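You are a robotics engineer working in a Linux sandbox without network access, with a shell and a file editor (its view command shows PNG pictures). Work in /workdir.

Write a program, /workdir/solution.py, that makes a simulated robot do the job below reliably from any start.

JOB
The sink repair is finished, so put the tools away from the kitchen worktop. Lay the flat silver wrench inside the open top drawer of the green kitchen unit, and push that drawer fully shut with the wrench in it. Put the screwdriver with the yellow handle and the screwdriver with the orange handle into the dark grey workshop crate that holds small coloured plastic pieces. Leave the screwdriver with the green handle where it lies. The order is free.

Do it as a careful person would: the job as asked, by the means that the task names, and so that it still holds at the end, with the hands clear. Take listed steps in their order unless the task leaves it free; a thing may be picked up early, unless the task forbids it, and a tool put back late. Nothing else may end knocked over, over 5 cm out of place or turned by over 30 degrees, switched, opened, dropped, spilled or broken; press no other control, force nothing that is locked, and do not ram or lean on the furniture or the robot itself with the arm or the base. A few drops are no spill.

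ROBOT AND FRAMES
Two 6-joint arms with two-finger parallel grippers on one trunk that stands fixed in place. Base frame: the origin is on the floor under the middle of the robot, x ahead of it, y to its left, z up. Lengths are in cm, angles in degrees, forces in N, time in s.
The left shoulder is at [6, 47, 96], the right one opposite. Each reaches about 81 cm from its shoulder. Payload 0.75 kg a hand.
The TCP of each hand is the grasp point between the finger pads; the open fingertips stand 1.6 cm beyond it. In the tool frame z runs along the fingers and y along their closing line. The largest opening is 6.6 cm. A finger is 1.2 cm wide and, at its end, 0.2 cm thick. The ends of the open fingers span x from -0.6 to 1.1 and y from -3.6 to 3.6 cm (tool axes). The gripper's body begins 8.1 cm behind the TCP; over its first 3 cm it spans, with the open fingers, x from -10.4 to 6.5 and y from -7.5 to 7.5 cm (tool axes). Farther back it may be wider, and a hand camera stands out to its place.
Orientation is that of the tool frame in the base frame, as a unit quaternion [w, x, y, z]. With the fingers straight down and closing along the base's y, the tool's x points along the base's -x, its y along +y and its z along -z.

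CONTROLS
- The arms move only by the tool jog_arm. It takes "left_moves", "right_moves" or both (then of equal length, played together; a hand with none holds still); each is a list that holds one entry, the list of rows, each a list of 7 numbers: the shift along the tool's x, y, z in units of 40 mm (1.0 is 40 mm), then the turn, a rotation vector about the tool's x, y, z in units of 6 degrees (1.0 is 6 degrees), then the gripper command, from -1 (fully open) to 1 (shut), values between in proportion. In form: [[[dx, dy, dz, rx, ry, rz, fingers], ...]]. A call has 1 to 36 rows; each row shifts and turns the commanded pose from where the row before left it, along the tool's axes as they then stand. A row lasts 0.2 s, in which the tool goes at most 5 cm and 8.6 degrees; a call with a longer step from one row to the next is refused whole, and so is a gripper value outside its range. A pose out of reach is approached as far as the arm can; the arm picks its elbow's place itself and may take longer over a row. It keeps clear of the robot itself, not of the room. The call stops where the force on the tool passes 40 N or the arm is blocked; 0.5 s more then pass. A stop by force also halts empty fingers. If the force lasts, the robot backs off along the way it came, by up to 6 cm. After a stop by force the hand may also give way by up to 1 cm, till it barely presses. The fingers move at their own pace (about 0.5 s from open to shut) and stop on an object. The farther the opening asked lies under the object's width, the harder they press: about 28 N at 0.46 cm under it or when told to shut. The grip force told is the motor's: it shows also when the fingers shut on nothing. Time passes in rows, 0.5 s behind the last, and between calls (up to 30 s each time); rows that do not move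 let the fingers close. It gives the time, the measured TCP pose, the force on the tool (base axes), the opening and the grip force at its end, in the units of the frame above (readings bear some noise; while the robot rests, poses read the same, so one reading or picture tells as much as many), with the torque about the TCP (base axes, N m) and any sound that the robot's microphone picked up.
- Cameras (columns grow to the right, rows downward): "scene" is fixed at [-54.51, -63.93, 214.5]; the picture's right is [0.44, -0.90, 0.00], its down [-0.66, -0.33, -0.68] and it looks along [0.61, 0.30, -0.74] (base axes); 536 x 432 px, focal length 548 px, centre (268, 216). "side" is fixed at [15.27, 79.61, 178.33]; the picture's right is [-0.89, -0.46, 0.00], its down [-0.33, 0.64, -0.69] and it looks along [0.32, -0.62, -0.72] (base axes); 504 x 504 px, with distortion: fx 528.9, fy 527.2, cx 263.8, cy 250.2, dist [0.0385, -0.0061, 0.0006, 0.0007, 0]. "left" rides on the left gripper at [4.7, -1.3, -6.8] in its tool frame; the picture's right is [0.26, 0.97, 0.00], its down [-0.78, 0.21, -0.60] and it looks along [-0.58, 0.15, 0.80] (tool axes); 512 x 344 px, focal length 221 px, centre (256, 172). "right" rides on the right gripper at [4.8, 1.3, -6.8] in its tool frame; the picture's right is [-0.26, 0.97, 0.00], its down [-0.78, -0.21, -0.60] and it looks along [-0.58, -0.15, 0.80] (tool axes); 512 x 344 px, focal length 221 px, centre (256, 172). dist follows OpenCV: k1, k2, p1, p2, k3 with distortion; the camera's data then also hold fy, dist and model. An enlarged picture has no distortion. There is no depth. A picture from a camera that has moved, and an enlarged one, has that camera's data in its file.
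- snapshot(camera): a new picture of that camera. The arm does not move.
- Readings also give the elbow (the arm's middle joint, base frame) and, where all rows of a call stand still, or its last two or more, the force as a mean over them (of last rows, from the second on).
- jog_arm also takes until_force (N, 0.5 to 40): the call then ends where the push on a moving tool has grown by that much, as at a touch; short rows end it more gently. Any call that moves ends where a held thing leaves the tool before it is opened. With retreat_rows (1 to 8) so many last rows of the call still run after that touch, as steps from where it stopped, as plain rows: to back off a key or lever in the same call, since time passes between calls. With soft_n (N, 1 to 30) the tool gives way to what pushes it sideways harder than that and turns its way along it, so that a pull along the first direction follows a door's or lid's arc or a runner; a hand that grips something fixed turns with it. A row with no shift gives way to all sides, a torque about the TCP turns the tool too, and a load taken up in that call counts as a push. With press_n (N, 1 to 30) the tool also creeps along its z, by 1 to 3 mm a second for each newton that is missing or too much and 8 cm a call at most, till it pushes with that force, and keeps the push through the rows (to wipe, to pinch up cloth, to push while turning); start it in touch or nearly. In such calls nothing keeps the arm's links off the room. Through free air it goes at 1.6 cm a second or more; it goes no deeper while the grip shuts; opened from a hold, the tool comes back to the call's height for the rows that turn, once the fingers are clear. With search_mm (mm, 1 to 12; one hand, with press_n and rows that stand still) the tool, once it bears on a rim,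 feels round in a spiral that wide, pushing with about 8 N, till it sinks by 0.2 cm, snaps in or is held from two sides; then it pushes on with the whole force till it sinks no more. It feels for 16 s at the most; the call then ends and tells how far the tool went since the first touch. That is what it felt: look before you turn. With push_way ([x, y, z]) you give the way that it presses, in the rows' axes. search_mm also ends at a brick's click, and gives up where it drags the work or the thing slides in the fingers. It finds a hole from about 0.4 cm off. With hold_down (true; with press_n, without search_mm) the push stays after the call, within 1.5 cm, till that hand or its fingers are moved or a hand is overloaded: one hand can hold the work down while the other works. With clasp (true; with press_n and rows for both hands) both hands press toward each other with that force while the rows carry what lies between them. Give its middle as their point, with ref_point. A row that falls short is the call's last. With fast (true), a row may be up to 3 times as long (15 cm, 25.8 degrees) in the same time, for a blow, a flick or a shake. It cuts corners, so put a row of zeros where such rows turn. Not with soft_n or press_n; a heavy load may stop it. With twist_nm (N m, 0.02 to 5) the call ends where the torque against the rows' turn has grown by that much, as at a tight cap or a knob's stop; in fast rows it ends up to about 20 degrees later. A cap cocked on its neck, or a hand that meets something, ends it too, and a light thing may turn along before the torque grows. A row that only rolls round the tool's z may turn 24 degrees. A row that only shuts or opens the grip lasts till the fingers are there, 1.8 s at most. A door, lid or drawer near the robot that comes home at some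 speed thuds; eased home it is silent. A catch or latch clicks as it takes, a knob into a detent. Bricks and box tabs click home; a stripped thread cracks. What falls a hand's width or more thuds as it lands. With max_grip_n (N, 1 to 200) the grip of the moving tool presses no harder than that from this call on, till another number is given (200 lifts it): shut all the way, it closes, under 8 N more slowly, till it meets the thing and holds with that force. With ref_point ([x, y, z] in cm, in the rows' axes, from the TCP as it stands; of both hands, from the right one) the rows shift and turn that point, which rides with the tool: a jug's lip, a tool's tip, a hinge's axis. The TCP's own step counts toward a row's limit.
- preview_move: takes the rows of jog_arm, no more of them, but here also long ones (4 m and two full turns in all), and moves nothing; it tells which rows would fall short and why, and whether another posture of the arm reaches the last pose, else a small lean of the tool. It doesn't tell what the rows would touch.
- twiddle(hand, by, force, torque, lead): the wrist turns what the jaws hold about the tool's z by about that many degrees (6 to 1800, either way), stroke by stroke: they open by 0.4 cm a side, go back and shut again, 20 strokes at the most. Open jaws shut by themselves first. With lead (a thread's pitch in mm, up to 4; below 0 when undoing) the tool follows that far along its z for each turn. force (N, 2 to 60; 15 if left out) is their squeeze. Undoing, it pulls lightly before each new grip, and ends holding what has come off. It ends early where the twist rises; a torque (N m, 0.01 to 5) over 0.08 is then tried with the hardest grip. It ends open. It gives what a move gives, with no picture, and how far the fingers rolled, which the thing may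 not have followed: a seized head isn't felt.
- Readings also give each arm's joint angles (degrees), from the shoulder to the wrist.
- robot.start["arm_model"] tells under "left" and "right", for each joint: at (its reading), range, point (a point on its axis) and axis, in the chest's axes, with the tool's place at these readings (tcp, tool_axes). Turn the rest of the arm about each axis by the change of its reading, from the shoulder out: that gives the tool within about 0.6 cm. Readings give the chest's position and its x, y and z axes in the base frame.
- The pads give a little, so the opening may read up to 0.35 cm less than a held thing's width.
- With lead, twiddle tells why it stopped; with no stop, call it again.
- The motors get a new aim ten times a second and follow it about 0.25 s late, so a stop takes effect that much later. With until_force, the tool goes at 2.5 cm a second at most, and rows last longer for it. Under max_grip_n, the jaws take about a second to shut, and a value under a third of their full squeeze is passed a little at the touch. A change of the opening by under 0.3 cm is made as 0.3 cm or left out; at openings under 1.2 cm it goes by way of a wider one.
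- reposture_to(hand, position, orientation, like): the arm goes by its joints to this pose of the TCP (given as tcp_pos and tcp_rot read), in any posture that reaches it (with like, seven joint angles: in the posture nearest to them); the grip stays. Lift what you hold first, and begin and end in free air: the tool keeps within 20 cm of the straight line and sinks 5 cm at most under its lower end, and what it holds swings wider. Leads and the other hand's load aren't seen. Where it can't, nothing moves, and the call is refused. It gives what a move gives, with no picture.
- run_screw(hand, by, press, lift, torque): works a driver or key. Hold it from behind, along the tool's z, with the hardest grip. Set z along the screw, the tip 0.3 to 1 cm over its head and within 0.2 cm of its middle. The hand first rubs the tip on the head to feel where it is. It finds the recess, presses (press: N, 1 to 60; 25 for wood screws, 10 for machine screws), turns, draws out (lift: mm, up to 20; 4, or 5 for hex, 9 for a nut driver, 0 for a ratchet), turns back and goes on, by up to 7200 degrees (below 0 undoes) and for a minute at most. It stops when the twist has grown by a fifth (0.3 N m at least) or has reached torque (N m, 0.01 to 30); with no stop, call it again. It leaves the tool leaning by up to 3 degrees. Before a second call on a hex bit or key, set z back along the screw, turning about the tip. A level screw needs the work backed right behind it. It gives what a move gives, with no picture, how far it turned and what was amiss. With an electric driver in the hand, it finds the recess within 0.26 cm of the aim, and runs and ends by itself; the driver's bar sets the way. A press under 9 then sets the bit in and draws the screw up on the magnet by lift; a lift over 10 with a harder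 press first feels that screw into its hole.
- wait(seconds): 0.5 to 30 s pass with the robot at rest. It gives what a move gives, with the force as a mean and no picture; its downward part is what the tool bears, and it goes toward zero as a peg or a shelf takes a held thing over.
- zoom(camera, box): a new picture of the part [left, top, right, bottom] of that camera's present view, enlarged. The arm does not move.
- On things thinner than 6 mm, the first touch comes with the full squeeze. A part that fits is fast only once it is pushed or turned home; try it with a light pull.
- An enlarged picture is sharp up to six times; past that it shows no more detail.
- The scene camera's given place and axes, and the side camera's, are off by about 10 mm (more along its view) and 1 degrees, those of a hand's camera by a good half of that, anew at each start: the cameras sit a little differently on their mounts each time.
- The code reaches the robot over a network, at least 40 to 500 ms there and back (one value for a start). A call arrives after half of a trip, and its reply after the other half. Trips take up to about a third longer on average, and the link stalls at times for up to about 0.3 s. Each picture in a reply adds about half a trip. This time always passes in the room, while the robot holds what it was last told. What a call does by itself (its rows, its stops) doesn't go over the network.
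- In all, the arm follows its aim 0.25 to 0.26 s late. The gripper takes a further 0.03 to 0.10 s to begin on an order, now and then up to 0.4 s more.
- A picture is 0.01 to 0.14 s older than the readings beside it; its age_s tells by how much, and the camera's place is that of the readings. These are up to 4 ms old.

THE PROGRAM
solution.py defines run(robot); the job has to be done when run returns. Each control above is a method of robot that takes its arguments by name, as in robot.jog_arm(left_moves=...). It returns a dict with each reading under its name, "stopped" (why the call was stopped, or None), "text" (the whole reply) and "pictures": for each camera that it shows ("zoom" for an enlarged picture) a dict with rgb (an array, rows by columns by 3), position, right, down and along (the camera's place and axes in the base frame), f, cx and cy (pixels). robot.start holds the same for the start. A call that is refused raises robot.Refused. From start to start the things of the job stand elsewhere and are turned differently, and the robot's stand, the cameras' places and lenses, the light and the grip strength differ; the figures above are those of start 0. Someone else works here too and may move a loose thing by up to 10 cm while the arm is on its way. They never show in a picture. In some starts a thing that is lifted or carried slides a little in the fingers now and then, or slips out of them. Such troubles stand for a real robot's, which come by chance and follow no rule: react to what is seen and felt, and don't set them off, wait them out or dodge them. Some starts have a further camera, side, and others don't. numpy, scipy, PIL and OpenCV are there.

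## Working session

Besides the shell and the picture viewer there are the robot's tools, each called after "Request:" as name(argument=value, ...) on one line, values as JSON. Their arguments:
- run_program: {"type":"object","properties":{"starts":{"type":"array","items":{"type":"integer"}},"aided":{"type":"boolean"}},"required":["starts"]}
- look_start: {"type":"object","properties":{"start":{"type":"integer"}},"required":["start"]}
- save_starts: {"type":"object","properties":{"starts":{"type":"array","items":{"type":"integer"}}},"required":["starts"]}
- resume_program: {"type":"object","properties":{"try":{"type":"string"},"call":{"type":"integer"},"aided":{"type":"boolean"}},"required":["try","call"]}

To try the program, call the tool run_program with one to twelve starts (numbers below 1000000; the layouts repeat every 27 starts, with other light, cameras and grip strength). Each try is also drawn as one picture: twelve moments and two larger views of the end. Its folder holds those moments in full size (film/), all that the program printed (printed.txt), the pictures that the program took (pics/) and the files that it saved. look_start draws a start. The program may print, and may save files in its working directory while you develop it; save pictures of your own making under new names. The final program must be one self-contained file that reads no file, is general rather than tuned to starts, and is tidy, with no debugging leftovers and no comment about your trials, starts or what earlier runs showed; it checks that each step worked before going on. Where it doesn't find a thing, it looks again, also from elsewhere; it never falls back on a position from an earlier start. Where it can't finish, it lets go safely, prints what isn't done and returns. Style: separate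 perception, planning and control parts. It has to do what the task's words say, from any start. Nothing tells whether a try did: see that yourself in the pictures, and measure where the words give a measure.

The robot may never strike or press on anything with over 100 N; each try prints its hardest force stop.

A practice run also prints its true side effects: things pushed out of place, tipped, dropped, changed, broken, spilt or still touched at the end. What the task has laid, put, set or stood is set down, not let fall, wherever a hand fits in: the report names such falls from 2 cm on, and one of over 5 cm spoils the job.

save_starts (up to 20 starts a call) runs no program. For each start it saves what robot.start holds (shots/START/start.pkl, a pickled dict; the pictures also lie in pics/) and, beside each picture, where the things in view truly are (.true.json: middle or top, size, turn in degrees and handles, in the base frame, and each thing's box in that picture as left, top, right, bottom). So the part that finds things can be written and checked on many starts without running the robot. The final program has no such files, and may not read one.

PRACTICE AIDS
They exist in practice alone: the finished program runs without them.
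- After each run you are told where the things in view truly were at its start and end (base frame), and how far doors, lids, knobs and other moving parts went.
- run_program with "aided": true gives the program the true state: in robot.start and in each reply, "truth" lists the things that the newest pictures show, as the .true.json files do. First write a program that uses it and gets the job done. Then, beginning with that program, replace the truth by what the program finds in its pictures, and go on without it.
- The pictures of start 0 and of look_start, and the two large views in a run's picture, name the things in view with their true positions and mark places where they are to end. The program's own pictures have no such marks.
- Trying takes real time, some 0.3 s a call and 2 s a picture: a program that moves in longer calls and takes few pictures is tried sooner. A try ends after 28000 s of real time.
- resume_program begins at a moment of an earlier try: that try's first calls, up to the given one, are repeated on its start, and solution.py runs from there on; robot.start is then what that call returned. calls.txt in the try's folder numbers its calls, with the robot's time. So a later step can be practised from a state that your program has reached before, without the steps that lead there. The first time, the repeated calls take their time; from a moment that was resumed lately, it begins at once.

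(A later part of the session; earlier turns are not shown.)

```bash
cd /workdir && cat dev/src/20_planning.py
```

```text
# ======================================================================================
# Planning
# ======================================================================================

def attitude(heading, pitch, roll=0.0):
    """Tool axes for fingers that lean `pitch` along a heading and are rolled about it.
    The hand camera trails the fingers, and they close across the heading."""
    angles = np.stack(np.broadcast_arrays(heading, roll, np.negative(pitch)), axis=-1)
    return Rotation.from_euler("ZXY", angles, degrees=True).as_matrix() * [-1.0, 1.0, -1.0]


def box_points(xs, ys, zs):
    return np.stack(combinations(xs, ys, zs), axis=-1)


def fingertip_points(opening):
    return box_points([-0.6, 0.6], [-opening / 2 - 0.2, opening / 2 + 0.2], [FINGERTIP])


def finger_points(opening):
    sections = [(-1.0, 1.4, 0.9), (-4.0, 2.2, 1.6), (-6.5, 1.6, 2.0)]
    return np.vstack([fingertip_points(opening)] + [
        box_points([-half, half], [-opening / 2 - thick, opening / 2 + thick], [z])
        for z, half, thick in sections])


GRIPPER_BODY = np.vstack([
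    box_points([-2.4, 2.4], np.linspace(-7.5, 7.5, 7), [-8.1, -11.1]),      # finger rail
    box_points([-3.0, 0.0, 3.0], [-3.0, 3.0], np.arange(-13.0, -24, -2.5)),  # motor and wrist
    box_points([4.2, 6.5], [-2.3, 0.0, 2.3], [-6.5, -8.8]),                 # hand camera
    box_points([-10.4, -8.0, -5.5], [-2.3, 2.3], [-9.5, -12.0, -14.5]),     # bracket opposite
])


def gripper_points(opening):
    return np.vstack([finger_points(opening), GRIPPER_BODY])


class ArmModel:
    """Tells which poses an arm reaches, elbow up and wrist not flipped."""

    def __init__(self, model, chest):
        points = np.array(model["point"]) + chest
        self.shoulder, elbow, wrist = points[1], points[3], points[5]
        self.upper, self.fore = length(elbow - self.shoulder), length(wrist - elbow)
        self.hand = length(np.array(model["tcp"]) + chest - wrist)
        self.limits = np.array(model["range"])
        _, upper_rise, fore_rise = self._links(wrist)
        self.shoulder_zero = model["at"][1] + np.degrees(upper_rise)
        self.elbow_zero = model["at"][3] - np.degrees(upper_rise - fore_rise)
        self.play = np.eye(3)   # turn from the tool axes as read to the true ones

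    def _links(self, wrist):
        offset = wrist - self.shoulder
        span = length(offset)
        rise = np.arcsin(offset[..., 2] / span)
        spread = (self.upper ** 2 - self.fore ** 2) / span
        return (span, rise + np.arccos(np.clip((span + spread) / (2 * self.upper), -1, 1)),
                rise - np.arccos(np.clip((span - spread) / (2 * self.fore), -1, 1)))

    def bearing(self, point):
        return heading_of(point - self.shoulder)

    def reserve(self, pose):
        """How far the arm is from full stretch; negative too where a joint is near its end."""
        axes = pose.rotation @ self.play.T
        closing, fingers = axes[..., 1], axes[..., 2]
        wrist = pose.position - SAG - self.hand * fingers
        span, upper_rise, fore_rise = self._links(wrist)
        outward = heading_vector(self.bearing(wrist))
        forearm = np.cos(fore_rise)[..., None] * outward + np.sin(fore_rise)[..., None] * UP
        level = np.cross(UP, outward)
        hinge = np.cross(forearm, fingers)
        bend = np.degrees(np.arctan2(length(hinge), np.sum(forearm * fingers, axis=-1)))

        def angle(first, second):
            return np.degrees(np.arctan2(length(np.cross(first, second)),
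                                         np.sum(first * second, axis=-1)))

        joint_room = np.min([
            self.limits[1, 1] - (self.shoulder_zero - np.degrees(upper_rise)),
            self.limits[3, 1] - (self.elbow_zero + np.degrees(upper_rise - fore_rise)),
            self.limits[4, 1] - angle(hinge, level),
            self.limits[5, 1] - bend,
            self.limits[6, 1] - angle(hinge, closing),
            bend - 10], axis=0)
        return np.minimum(self.upper + self.fore - span, joint_room - 4)


LEAST_RESERVE = 0.7


def strain(reserve):
    """Cost of working near full stretch, where the arm is least exact."""
    return np.where(reserve < LEAST_RESERVE, np.inf, (np.maximum(4.0 - reserve, 0) / 2) ** 2)


@dataclass
class Room:
    """What the hands must stay clear of."""
    edge: float                 # x of the worktop's front edge
    crate: Thing = None
    drawer: Drawer = None

    def crate_clearance(self, points):
        if self.crate is None:
            return np.full(points.shape[:-1], np.inf)
        beyond = np.abs(self.crate.to_own(points)[..., :2]) - (CRATE_SIZE / 2 - 0.2)
        beside = np.abs(np.minimum(beyond.max(-1), 0) + length(np.maximum(beyond, 0)))
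        return np.hypot(np.maximum(beside - 0.2, 0), np.maximum(points[..., 2] - CRATE_RIM, 0))

    def clearance(self, points):
        x, y, z = np.moveaxis(points, -1, 0)

        def outside(*gaps):
            return np.sqrt(sum(np.maximum(gap, 0) ** 2 for gap in gaps))

        gaps = [outside(self.edge - x, z - WORKTOP),
                outside(self.edge + 36 - x),    # tap, bottle, jug and wall
                outside(x - STAND_FRONT, np.abs(y) - STAND_SIDE, z - STAND_TOP),
                self.crate_clearance(points)]
        if self.drawer is not None:
            gaps.append(outside(self.drawer.front - x, z - DRAWER_TOP,
                                np.abs(y - self.drawer.middle) - DRAWER_WIDTH / 2))
        return np.min(gaps, axis=0)


def sample_way(*poses):
    """Closely spaced poses along straight ways through the given ones."""
    legs = []
    for start, goal in zip(poses, poses[1:]):
        far, turn = start.distance(goal)
        legs.append(start.towards(goal, np.linspace(0, 1, 2 + int(max(far / 2, turn / 8)))))
    return Pose(np.vstack([leg.position for leg in legs]), np.vstack([leg.rotation for leg in legs]))


def plan_route(arm, room, start, goal, outline, loaded=False):
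    """Waypoints that take the hand (with the given outline) clear of the room to the goal.
    A load is kept over the worktop as far as can be."""
    ends = sample_way(start, start, goal, goal)[[0, -1]]
    wanted_gap = min(3.5, room.clearance(ends.carry(outline)).min() - 0.1)
    wanted_reserve = min(LEAST_RESERVE, arm.reserve(ends).min() - 0.1)

    def cost(vias):
        way = sample_way(start, *vias, goal)
        if arm.reserve(way).min() < wanted_reserve:
            return np.inf
        gap = room.clearance(way.carry(outline)).min()
        if gap < min(wanted_gap, 1.5):
            return np.inf
        steps = length(np.diff(way.position, axis=0))
        overhang = np.clip(room.edge + 2 - way.position[1:, 0], 0, 3) if loaded else 0
        return np.sum(steps * (1 + overhang)) + 30 * max(wanted_gap - gap, 0) + 2 * len(vias)

    def via(along, turned, rise, back):
        place = start.position + along * (goal.position - start.position)
        place[2] = max(start.position[2], goal.position[2]) + rise
        return Pose(place - back * heading_vector(arm.bearing(place)),
                    start.towards(goal, [turned]).rotation[0])

    if cost([]) <= start.distance(goal)[0] + 2:
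        return [goal]
    routes = [[]] + [[via(*choice)] for choice in zip(*combinations(
        [0, 0.25, 0.5, 0.75, 1], [0, 0.5, 1], [0, 4, 9], [-4, 0, 4, 9]))]
    for rise, back, pitch in zip(*combinations([0, 5, 12], [0, 6, 14], [20, 40])):
        first, last, middle = via(0, 0, rise, back), via(1, 1, rise, back), via(0.5, 0, rise, back)
        neutral = Pose(middle.position, attitude(arm.bearing(middle.position), pitch))
        routes += [[neutral], [first, last], [first, neutral, last]]
    costs = [cost(vias) for vias in routes]
    if not np.isfinite(min(costs)):
        raise Setback("no clear way for the hand")
    return routes[int(np.argmin(costs))] + [goal]


def plan_look(arm, room, target, distance, swing=0.0):
    """A pose from which the hand camera sees the target from above, just over the fingertips."""
    pitch, turn, farther = combinations(np.arange(-20, 51, 2.5), [0, -12, 12, -25, 25], [0, 4, 8])
    rotation = attitude(arm.bearing(target) + swing + turn, pitch)
    camera, sight = np.array([4.7, 0.0, -6.8]), unit(np.array([-0.3, 0.0, 1.0]))
    poses = Pose(target - rotation @ camera - (rotation @ sight) * (distance + farther)[:, None],
                 rotation)
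    clear = room.clearance(poses.carry(gripper_points(FULL_OPENING))).min(-1) > 4
    cost = ((pitch + 15) / 25) ** 2 + (turn / 15) ** 2 + farther / 4 + strain(arm.reserve(poses) - 1)
    cost[~clear] = np.inf
    if not np.isfinite(cost.min()):
        raise Setback("no place to look from")
    return poses[np.argmin(cost)]


@dataclass
class Grasp:
    pose: Pose          # fingertips on the worktop, astride the thing
    hover: Pose         # just above that
    pitch: float        # lean of the fingers along the thing
    skew: float         # how far the closing fingers have to turn the thing
    axis: np.ndarray    # the held thing's heading, in tool axes
    middle: np.ndarray  # its middle, in tool axes
    cost: float


def choose_grasp(arm, room, thing, width, candidates, cost):
    """The cheapest of the candidates (flip, skew, pitch, roll, offset along the thing)
    that the arm reaches and that leave the gripper clear of the crate."""
    flip, skew, pitch, roll, offset = candidates
    rotation = attitude(thing.heading + flip + skew, pitch, roll)
    fingers = rotation[..., 2]
    above = WORKTOP - (fingertip_points(width) @ rotation[:, 2].T).min(0) - thing.middle[2]
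    depth = above / -fingers[:, 2]
    held = thing.middle + offset[:, None] * heading_vector(thing.heading)
    poses = Pose(held - depth[:, None] * fingers, rotation)
    hovers = poses.shifted(4.0 * UP - 1.3 * heading_vector(thing.heading + flip + skew))
    cost = cost + strain(np.minimum(arm.reserve(poses), arm.reserve(hovers) + 0.5))
    for index in np.argsort(cost)[:3000]:
        if not np.isfinite(cost[index]):
            break
        pose, hover = poses[index], hovers[index]
        outline = gripper_points(FULL_OPENING)
        if min(room.crate_clearance(place.carry(outline)).min() for place in (pose, hover)) < 1.8:
            continue
        lean = np.radians(pitch[index])
        axis = np.array([-np.cos(lean), 0.0, np.sin(lean)]) * np.cos(np.radians(flip[index]))
        return Grasp(pose, hover, pitch[index], skew[index], axis,
                     depth[index] * UP - offset[index] * axis, cost[index])
    return None


def plan_wrench_grasp(arm, room, wrench):
    """The thin wrench needs both fingertips down, so the hand hardly rolls."""
    candidates = flip, skew, pitch, roll, offset = combinations(
        [0, 180], np.arange(-60, 61, 5), np.arange(0, 44, 3), [-6, -3, 0, 3, 6], [-2, -1, 0, 1, 2])
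    turn = wrap(wrench.heading + flip + skew - arm.bearing(wrench.middle))
    on_worktop = wrench.middle[0] + offset * heading_vector(wrench.heading)[0] > room.edge + 1.5
    cost = ((skew / 8) ** 2 + (roll / 3) ** 2 + (pitch / 25) ** 2 + (offset / 1.2) ** 2
            + (turn / 90) ** 2 + np.where((np.abs(turn) < 125) & on_worktop, 0, np.inf))
    return choose_grasp(arm, room, wrench, WRENCH_WIDTH, candidates, cost)


def plan_screwdriver_grasp(arm, room, screwdriver, best_pitch):
    """Fingers on the handle, over the worktop, leaning about `best_pitch` along it."""
    candidates = flip, skew, pitch, roll, offset = combinations(
        [0, 180], np.arange(-20, 21, 4), np.arange(0, 43, 3), np.arange(-18, 19, 3),
        np.arange(-2, 3.1, 0.5))
    turn = wrap(screwdriver.heading + flip + skew - arm.bearing(screwdriver.middle))
    tips = (screwdriver.middle[0] + offset * heading_vector(screwdriver.heading)[0]
            + np.tan(np.radians(pitch)) * heading_vector(screwdriver.heading + flip)[:, 0])
    cost = ((skew / 9) ** 2 + (roll / 8) ** 2 + ((pitch - best_pitch) / 12) ** 2 + (offset / 2) ** 2
            + np.maximum(room.edge + 2.5 - tips, 0) ** 2
            + np.where((np.abs(turn) < 125) & (tips > room.edge + 1.2), 0, np.inf))
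    return choose_grasp(arm, room, screwdriver, 2 * HANDLE_RADIUS, candidates, cost)


def rod_points(grasp, stations, radius):
    """Outline of a held rod in tool axes; stations count from its middle along its heading."""
    across = np.array([0.0, 1.0, 0.0])
    ring = np.array([across, -across, np.cross(grasp.axis, across), np.cross(across, grasp.axis)])
    axis = grasp.middle + np.outer(stations, grasp.axis)
    return (axis[:, None] + radius * ring).reshape(-1, 3)


def held_wrench_points(grasp):
    return rod_points(grasp, np.linspace(-0.5, 0.5, 9) * WRENCH_LENGTH, WRENCH_THICKNESS / 2)


def held_screwdriver_points(grasp):
    shaft = -HANDLE_LENGTH / 2 - COLLAR_LENGTH - np.linspace(0, SHAFT_LENGTH, 5)
    return np.vstack([rod_points(grasp, np.linspace(-0.5, 0.5, 5) * HANDLE_LENGTH, HANDLE_RADIUS),
                      rod_points(grasp, shaft, 0.3)])


def resting_poses(grasp, middle, rotation, outline, surface):
    """Hand poses with the held thing's middle over `middle` and the lowest point on a surface."""
    position = middle - rotation @ grasp.middle
    position[..., 2] = surface - (rotation[..., 2, :] @ outline.T).min(-1)
    return Pose(position, rotation)


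def plan_relay(giver, taker, room, grasp, screwdriver, best_pitch):
    """Where the one hand should lay its screwdriver on the front strip for the other to take."""
    flip = 0 if grasp.axis[0] < 0 else 180
    outline = np.vstack([held_screwdriver_points(grasp), fingertip_points(2 * HANDLE_RADIUS)])
    between = (giver.shoulder[1] + taker.shoulder[1]) / 2
    options = []
    for y, inset, heading in zip(*combinations(between + np.arange(-2, 13, 2.0), [2.5, 3.5],
                                               [-25, -15, -5, 5])):
        laid = Thing(np.array([room.edge + inset, y, screwdriver.middle[2]]), heading)
        roll = np.arange(-35, 36, 5.0)
        rotation = attitude(heading + flip + 0 * roll, grasp.pitch, roll)
        poses = resting_poses(grasp, laid.middle, rotation, outline, WORKTOP)
        cost = strain(giver.reserve(poses.shifted(2 * UP))) + (roll / 20) ** 2 + (3.5 - inset)
        cost[room.crate_clearance(poses.carry(gripper_points(4.0))).min(-1) < 3] = np.inf
        if np.isfinite(cost.min()):
            next_grasp = plan_screwdriver_grasp(taker, room, laid, best_pitch)
            if next_grasp is not None:
                options.append((cost.min() + next_grasp.cost, poses[np.argmin(cost)]))
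    return min(options, key=lambda option: option[0]) if options else (np.inf, None)


def plan_crate_entry(arm, room, rest, outline):
    """A pose over the rim from which the hand goes straight to `rest` without touching a wall."""
    outward = heading_vector(arm.bearing(rest.position))
    best_cost, best = np.inf, None
    for back, lean in zip(*combinations([0, 3, 6, 9], [0, 6, 12, 18, 24])):
        tilt = Rotation.from_rotvec(np.cross(outward, UP) * lean, degrees=True).as_matrix()
        top = Pose(rest.position - back * outward, tilt @ rest.rotation)
        top = top.shifted((CRATE_RIM + 3.0 - top.carry(outline)[:, 2].min()) * UP)
        way = sample_way(top, rest.shifted(2.5 * UP), rest)
        gap = room.crate_clearance(way.carry(outline)).min()
        cost = (strain(arm.reserve(way).min()) + (lean / 15) ** 2 + (back / 8) ** 2
                + (np.inf if gap < 1.2 else 2 * max(2.5 - gap, 0) ** 2))
        if cost < best_cost:
            best_cost, best = cost, top
    return best_cost, best


def plan_crate_placement(arm, room, grasp, clutter):
    """Where in the crate to lay the held screwdriver: a lane as free of pieces as can be had.
    Gives the cost, the entry pose and the resting pose."""
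    crate, grip = room.crate, 2 * HANDLE_RADIUS
    flip = 0 if grasp.axis[0] < 0 else 180
    half = CRATE_SIZE / 2 - 4
    along, across, turn = combinations(np.arange(-half[0], half[0] + 0.1),
                                       np.arange(-half[1], half[1] + 0.1), np.arange(-100, 101, 10))
    middle = crate.to_world(np.stack([along, across, 0 * along], axis=-1))
    heading = arm.bearing(middle) + turn + flip

    def footprint(stations, sides):
        axis = heading_vector(heading)[:, None, None]
        return (middle[:, None, None] + np.array(stations)[:, None, None] * axis
                + np.array(sides)[:, None] * np.cross(UP, axis))

    blade = -HANDLE_LENGTH / 2 - COLLAR_LENGTH - SHAFT_LENGTH
    ends = np.abs(crate.to_own(footprint([blade, HANDLE_LENGTH / 2], [0.0]))[..., :2])
    fits = (ends < CRATE_SIZE / 2 - 2).all((1, 2, 3))
    near = length((middle - arm.shoulder)[:, :2]) < arm.upper + arm.fore + arm.hand - 4
    middle, heading = middle[fits & near], heading[fits & near]
    if not len(middle):
        return np.inf, None, None
    held_at = -grasp.middle @ grasp.axis
    crowding = (8 * clutter.at(footprint(np.linspace(-6.5, 4.5, 9), [-0.8, 0.8])).mean((1, 2))
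                + 4 * clutter.at(footprint([held_at - 0.5, held_at + 1.5], [-1.8, 1.8])).mean((1, 2))
                + 2 * clutter.at(footprint(np.linspace(blade, -7, 5), [0.0])).mean((1, 2)))

    spot, roll, raised = combinations(np.arange(len(middle)), np.arange(-32, 33, 8), [0, 6, 12])
    rotation = attitude(heading[spot] - flip, grasp.pitch - raised, roll)
    low_parts = np.vstack([held_screwdriver_points(grasp), fingertip_points(grip + 1)])
    poses = resting_poses(grasp, middle[spot], rotation, low_parts, CRATE_FLOOR)
    cost = (3 * crowding[spot] + (roll / 25) ** 2 + (raised / 8) ** 2
            + strain(arm.reserve(poses.shifted(2.5 * UP))))
    outline = np.vstack([held_screwdriver_points(grasp), gripper_points(grip + 1)])
    order = np.argsort(cost)[:min(np.isfinite(cost).sum(), 24000)]
    for chunk in np.array_split(order, len(order) // 2000 + 1):
        gap = room.crate_clearance(poses[chunk].carry(outline)).min(-1)
        headroom = poses[chunk].carry(GRIPPER_BODY)[..., 2].min(-1) - CRATE_FLOOR - PIECE_HEIGHT
        cost[chunk] += np.where((gap < 1.5) | (headroom < 0.4), np.inf,
                                np.maximum(3 - gap, 0) ** 2 + 2 * np.maximum(1.5 - headroom, 0) ** 2)
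    best = np.inf, None, None
    for index in order[np.argsort(cost[order])][:150]:
        if cost[index] >= best[0]:
            break
        entry_cost, entry = plan_crate_entry(arm, room, poses[index], outline)
        if cost[index] + entry_cost < best[0]:
            best = cost[index] + entry_cost, entry, poses[index]
    return best


def plan_drawer_placement(arm, room, grasp):
    """Poses over and on the drawer's floor, with the wrench lying across the drawer."""
    drawer = room.drawer
    heading, aside, roll = combinations([-90, 90, -75, 75], np.arange(-8, 9, 4.0), [0])
    middle = np.stack([np.full(len(aside), (drawer.front + PANEL + 1 + room.edge) / 2),
                       drawer.middle + aside, 0 * aside], axis=-1)
    outline = np.vstack([held_wrench_points(grasp), fingertip_points(WRENCH_WIDTH)])
    rests = resting_poses(grasp, middle, attitude(heading, grasp.pitch, roll), outline, DRAWER_FLOOR)
    tops = rests.shifted((WORKTOP + 6 - DRAWER_FLOOR) * UP)
    cost = (strain(np.minimum(arm.reserve(rests), arm.reserve(tops))) + (aside / 8) ** 2
            + (90 - np.abs(heading)) / 10 + (wrap(heading - arm.bearing(middle)) / 90) ** 2)
    if not np.isfinite(cost.min()):
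        raise Setback("the drawer is out of reach")
    return tops[np.argmin(cost)], rests[np.argmin(cost)]


def plan_drawer_push(arm, room):
    """Poses above and before the drawer's front, and where the push should end.
    The shut fingertips bear beside the pull and lie flat enough to pass under the worktop."""
    drawer = room.drawer
    best_cost, best = np.inf, None
    for side, heading, pitch, roll in zip(*combinations([-1, 1], [0, -15, -30], [65, 72], [0, -20, 20])):
        rotation = attitude(heading, pitch) @ Rotation.from_euler("z", roll, degrees=True).as_matrix()
        tip = np.array([drawer.front, drawer.middle + side * (PULL_LENGTH / 2 + 7), PULL_HEIGHT - 1])
        touch = Pose(tip - rotation @ (FINGERTIP * UP), rotation)
        before = touch.shifted(-4.5 * AHEAD)
        above = before.shifted((DRAWER_TOP + 9 - PULL_HEIGHT) * UP)
        home = touch.shifted((room.edge + RECESS - drawer.front) * AHEAD)
        approach = sample_way(above, before)
        reserve = arm.reserve(sample_way(above, before, home.shifted(AHEAD))).min()
        stand_gap = Room(np.inf).clearance(approach.carry(gripper_points(0.0))).min()
        cost = (strain(reserve - 2) + abs(heading + 15) / 15 + abs(roll) / 20 + (pitch - 65) / 7
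                + (np.inf if stand_gap < 5 else 0))
        if cost < best_cost:
            best_cost, best = cost, (above, before, home)
    if best is None:
        raise Setback("the drawer's front is out of reach")
    return best
```

```bash
cd /workdir && cat dev/src/30_control.py dev/manh.py dev/vis.py dev/grid.py
```

```text
# ======================================================================================
# Control
# ======================================================================================

class Link:
    """The robot, with its latest readings and the sounds that it has heard."""

    def __init__(self, robot):
        self.robot = robot
        self.readings = robot.start
        self.clicks = 0

    def jog(self, side, rows, **options):
        try:
            self.readings = self.robot.jog_arm(**{f"{side}_moves": [rows]}, **options)
        except self.robot.Refused as refusal:
            raise Setback(f"a move was refused ({refusal})") from refusal
        self.clicks += any("click" in str(value) for name, value in self.readings.items()
                           if name != "text")
        LOG.jog(side, rows, options, self.readings)  #DEV
        return self.readings["stopped"]

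    def picture(self, camera, box=None):
        if box is None:
            return LOG.pic(self.robot.snapshot(camera=camera), self.readings)["pictures"][camera]  #DEV
            return self.robot.snapshot(camera=camera)["pictures"][camera]
        return LOG.pic(self.robot.zoom(camera=camera, box=box), self.readings)["pictures"]["zoom"]  #DEV
        return self.robot.zoom(camera=camera, box=box)["pictures"]["zoom"]


class Hand:
    """Moves one hand to true poses, making up for the play and friction of its joints."""

    SHIFT_UNIT, TURN_UNIT, MOST_ROWS = 4.0, 6.0, 36

    def __init__(self, link, side):
        self.link, self.side = link, side
        start = link.readings
        self.arm = ArmModel(start["arm_model"][side], np.array(start["chest position"]))
        self.fingers = -1.0
        self.held_width = None

    @property
    def read_pose(self):
        w, x, y, z = self.link.readings[f"{self.side}_tcp_rot"]
        return Pose(np.array(self.link.readings[f"{self.side}_tcp_pos"]),
                    Rotation.from_quat([x, y, z, w]).as_matrix())

    @property
    def pose(self):
        read = self.read_pose
        return Pose(read.position + SAG, read.rotation @ self.arm.play)

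    @property
    def opening(self):
        return self.link.readings[f"{self.side}_width"]

    def _jog(self, steps, **options):
        rows = [[*map(float, step), self.fingers] for step in steps]
        stopped = self.link.jog(self.side, rows, **options)
        if self.held_width is not None and self.opening < 0.4 * self.held_width:
            self.held_width = None
            raise Dropped("it slipped out of the fingers")
        return stopped

    def _glide(self, goal, pace):
        """One call along the straight way to the goal; tells why it stopped, if it did."""
        start, goal = self.read_pose, Pose(goal.position - SAG, goal.rotation @ self.arm.play.T)
        far, turn = start.distance(goal)
        count = int(np.ceil(max(far / pace, turn / min(7.0, 3 * pace), 1)))
        way = start.towards(goal, np.arange(min(count, self.MOST_ROWS) + 1) / count)
        before = np.swapaxes(way.rotation[:-1], 1, 2)
        shifts = (before @ np.diff(way.position, axis=0)[..., None])[..., 0]
        turns = Rotation.from_matrix(before @ way.rotation[1:]).as_rotvec(degrees=True)
        return self._jog(np.hstack([shifts / self.SHIFT_UNIT, turns / self.TURN_UNIT]))

    def move(self, goal, pace=3.0, within=1.0):
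        """Go straight to the goal, at `pace` cm a row, and close in till it is near enough."""
        stops = 0
        for _ in range(6):
            stops += self._glide(goal, pace) is not None
            far, turn = self.pose.distance(goal)
            if far < within and turn < 3.0:
                return
            if stops > 1:
                raise Setback("the hand met something on its way")
            if far < 3:
                pace = min(pace, 1.0)
        if far > within + 1.5 or turn > 8.0:
            raise Setback("the hand did not get to its place")

    def rise(self, height):
        """Straight up by that much, giving up reach where the arm would be stretched."""
        goal = self.pose.shifted(height * UP)
        inward = -heading_vector(self.arm.bearing(goal.position))
        for _ in range(12):
            if self.arm.reserve(goal) < LEAST_RESERVE:
                goal = goal.shifted(0.5 * inward)
        self.move(goal, pace=1.0, within=0.8)

    def set_opening(self, opening, **options):
        self.fingers = float(np.clip(1 - 2 * opening / FULL_OPENING, -1, 1))
        self._jog(np.zeros((1, 6)), **options)

    def press(self, way, force, most, rows=3):
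        """Creep along `way` till the hand bears on something; tells whether it does
        within `most` cm."""
        start = self.pose.position
        still = 0
        for _ in range(int(5 + 3 * most)):
            before = self.pose
            self._jog(np.zeros((rows, 6)), press_n=force,
                      push_way=[float(part) for part in before.rotation.T @ way])
            still = still + 1 if (self.pose.position - before.position) @ way < 0.06 else 0
            if still == 2:
                return True
            if (self.pose.position - start) @ way > most:
                break
        return False

    def grip(self, narrowest, widest):
        """Shut the fingers; tells whether they hold something of the right width."""
        self.set_opening(0.0)
        self._jog(np.zeros((2, 6)))
        if narrowest < self.opening < widest:
            self.held_width = self.opening
        return self.held_width is not None

    def release(self, gap):
        """Open the fingers by `gap`."""
        self.held_width = None
        self.set_opening(self.opening + gap)
        self._jog(np.zeros((2, 6)))
import numpy as np, cv2
from scipy.spatial.transform import Rotation as Rot
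def rays(p,uv):
    uv=np.asarray(uv,float)
    x=(uv[...,0]-p['cx'])/p['f']; y=(uv[...,1]-p['cy'])/p.get('fy',p['f'])
    if 'dist' in p:
        K=np.eye(3); xy=cv2.undistortPoints(np.stack([x,y],-1).reshape(-1,1,2),K,np.asarray(p['dist'],float)).reshape(x.shape+(2,)); x,y=xy[...,0],xy[...,1]
    d=p['along']+x[...,None]*p['right']+y[...,None]*p['down']
    return d/np.linalg.norm(d,axis=-1,keepdims=True)
def level(p,sig,mask=None,dbg=False):
    g=cv2.cvtColor(p['rgb'],cv2.COLOR_RGB2GRAY)
    g2=np.uint8(255*(g/255.)**0.7)
    L=cv2.createLineSegmentDetector(cv2.LSD_REFINE_STD,0.8,0.6,1.2).detect(g2)[0].reshape(-1,2,2)+0.5
    ln=np.linalg.norm(L[:,1]-L[:,0],axis=1); k=ln>12
    if mask is not None:
        for t in (0.25,0.5,0.75):
            m=(L[:,0]*t+L[:,1]*(1-t)).astype(int); k&=~mask[np.clip(m[:,1],0,g.shape[0]-1),np.clip(m[:,0],0,g.shape[1]-1)]
    L=L[k]; ln=ln[k]
    a=rays(p,L[:,0]); b=rays(p,L[:,1]); n=np.cross(a,b); n/=np.linalg.norm(n,axis=1,keepdims=True)
    m=a+b; m/=np.linalg.norm(m,axis=1,keepdims=True)
    s=np.sqrt(np.clip(1-m*m,0.03,1))
    noise=np.radians(0.25)+0.35/ln
    def res(w):
        return Rot.from_rotvec(w).apply(n)/s
    st=np.radians(sig)*0.5
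    G=np.stack(np.meshgrid(*[np.arange(-5,6)*st]*3),-1).reshape(-1,3)
    Q=Rot.from_rotvec(G).as_matrix()
    r=np.abs(np.einsum('gij,nj->gni',Q,n)/s).min(2)
    wt=np.minimum(ln,80)
    sc=(wt*np.exp(-0.5*(r/np.hypot(noise,st*0.5))**2)).sum(1)-12*(G**2).sum(1)/np.radians(sig)**2
    best=None
    for w in G[np.argsort(-sc)[:6]]:
        for it in range(12):
            N=Rot.from_rotvec(w).apply(n); R=N/s; ax=np.abs(R).argmin(1); i=np.arange(len(n)); r=R[i,ax]
            J=np.cross(N,np.eye(3)[ax])/s[i,ax][:,None]
            tol=np.hypot(noise,st*0.5*0.6**it)
            W=np.exp(-0.5*(r/tol/1.5)**2)/tol**2
            Hs=(J*W[:,None]).T@J+np.eye(3)/np.radians(sig)**2
            w=(Rot.from_rotvec(-np.linalg.solve(Hs,J.T@(W*r)+w/np.radians(sig)**2))*Rot.from_rotvec(w)).as_rotvec()
        score=(wt*np.exp(-0.5*(r/noise)**2)).sum()-12*w@w/np.radians(sig)**2
        if best is None or score>best[0]: best=(score,w,Hs,ax,np.abs(r)<2*noise)
    score,w,Hs,ax,inl=best
    sd=np.degrees(np.sqrt(np.diag(np.linalg.inv(Hs))))
    if dbg:
        im=p['rgb'].copy()
        for l,a_,i_ in zip(L,ax,inl):
            cv2.line(im,tuple(l[0].astype(int)),tuple(l[1].astype(int)),[(255,0,0),(0,255,0),(0,100,255)][a_] if i_ else (255,255,0),1)
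        return w,sd,im
    return w,sd
def turned(p,w):
    q=dict(p); Q=Rot.from_rotvec(w)
    for k in ('right','down','along'): q[k]=Q.apply(p[k])
    return q
import numpy as np, cv2, json, pickle
def load(f):
    d=json.load(open(f.replace('.png','.json')))
    d={k:(np.array(v,float) if isinstance(v,list) else v) for k,v in d.items()}
    d['rgb']=cv2.imread(f)[...,::-1].copy(); return d
def proj(p,P):
    d=np.asarray(P,float)-p['position']
    z=d@p['along']; x=d@p['right']/z; y=d@p['down']/z
    if 'dist' in p:
        k1,k2,p1,p2,k3=p['dist']; r=x*x+y*y; s=1+k1*r+k2*r*r+k3*r**3
        x,y=x*s+2*p1*x*y+p2*(r+2*x*x),y*s+p1*(r+2*y*y)+2*p2*x*y
    return np.stack([p['cx']+p['f']*x,p['cy']+p.get('fy',p['f'])*y],-1)
def back(p,uv,z):
    uv=np.asarray(uv,float)
    d=p['along']+np.multiply.outer((uv[...,0]-p['cx'])/p['f'],p['right'])+np.multiply.outer((uv[...,1]-p['cy'])/p['f'],p['down'])
    return p['position']+d*((z-p['position'][2])/d[...,2])[...,None]
def ortho(p,z,x0,x1,y0,y1,s):
    X,Y=np.meshgrid(np.arange(x1,x0,-1/s),np.arange(y1,y0,-1/s),indexing='ij')
    P=np.stack([X,Y,np.full_like(X,z)],-1)
    uv=proj(p,P).astype(np.float32)-0.5
    uv[(P-p['position'])@p['along']<1]=-10
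    return cv2.remap(p['rgb'],uv[...,0],uv[...,1],cv2.INTER_LINEAR)
def grid(im,x0,x1,y0,y1,s,st=10):
    im=im.copy()
    for x in range(int(np.ceil(x0/st))*st,int(x1),st):
        r=min(int((x1-x)*s),im.shape[0]-1); im[r,::3]=(0,255,255); cv2.putText(im,str(x),(0,r),0,0.35,(0,0,255),1)
    for y in range(int(np.ceil(y0/st))*st,int(y1),st):
        c=int((y1-y)*s); 
        if c<im.shape[1]: im[::3,c]=(0,255,255); cv2.putText(im,str(y),(c,10),0,0.35,(0,0,255),1)
    return im
import sys,cv2,numpy as np
out=sys.argv[1]; C=int(sys.argv[2]); fs=sys.argv[3:]
ims=[cv2.imread(f) for f in fs]
for im,f in zip(ims,fs): cv2.putText(im,'/'.join(f.split('/')[-3:]).replace('/pics','')[-34:],(3,14),0,0.45,(0,255,255),1)
h=max(i.shape[0] for i in ims); w=max(i.shape[1] for i in ims)
R=(len(ims)+C-1)//C
M=np.zeros((R*h,C*w,3),np.uint8)
for i,im in enumerate(ims): M[i//C*h:i//C*h+im.shape[0],i%C*w:i%C*w+im.shape[1]]=im
cv2.imwrite(out,M)
```

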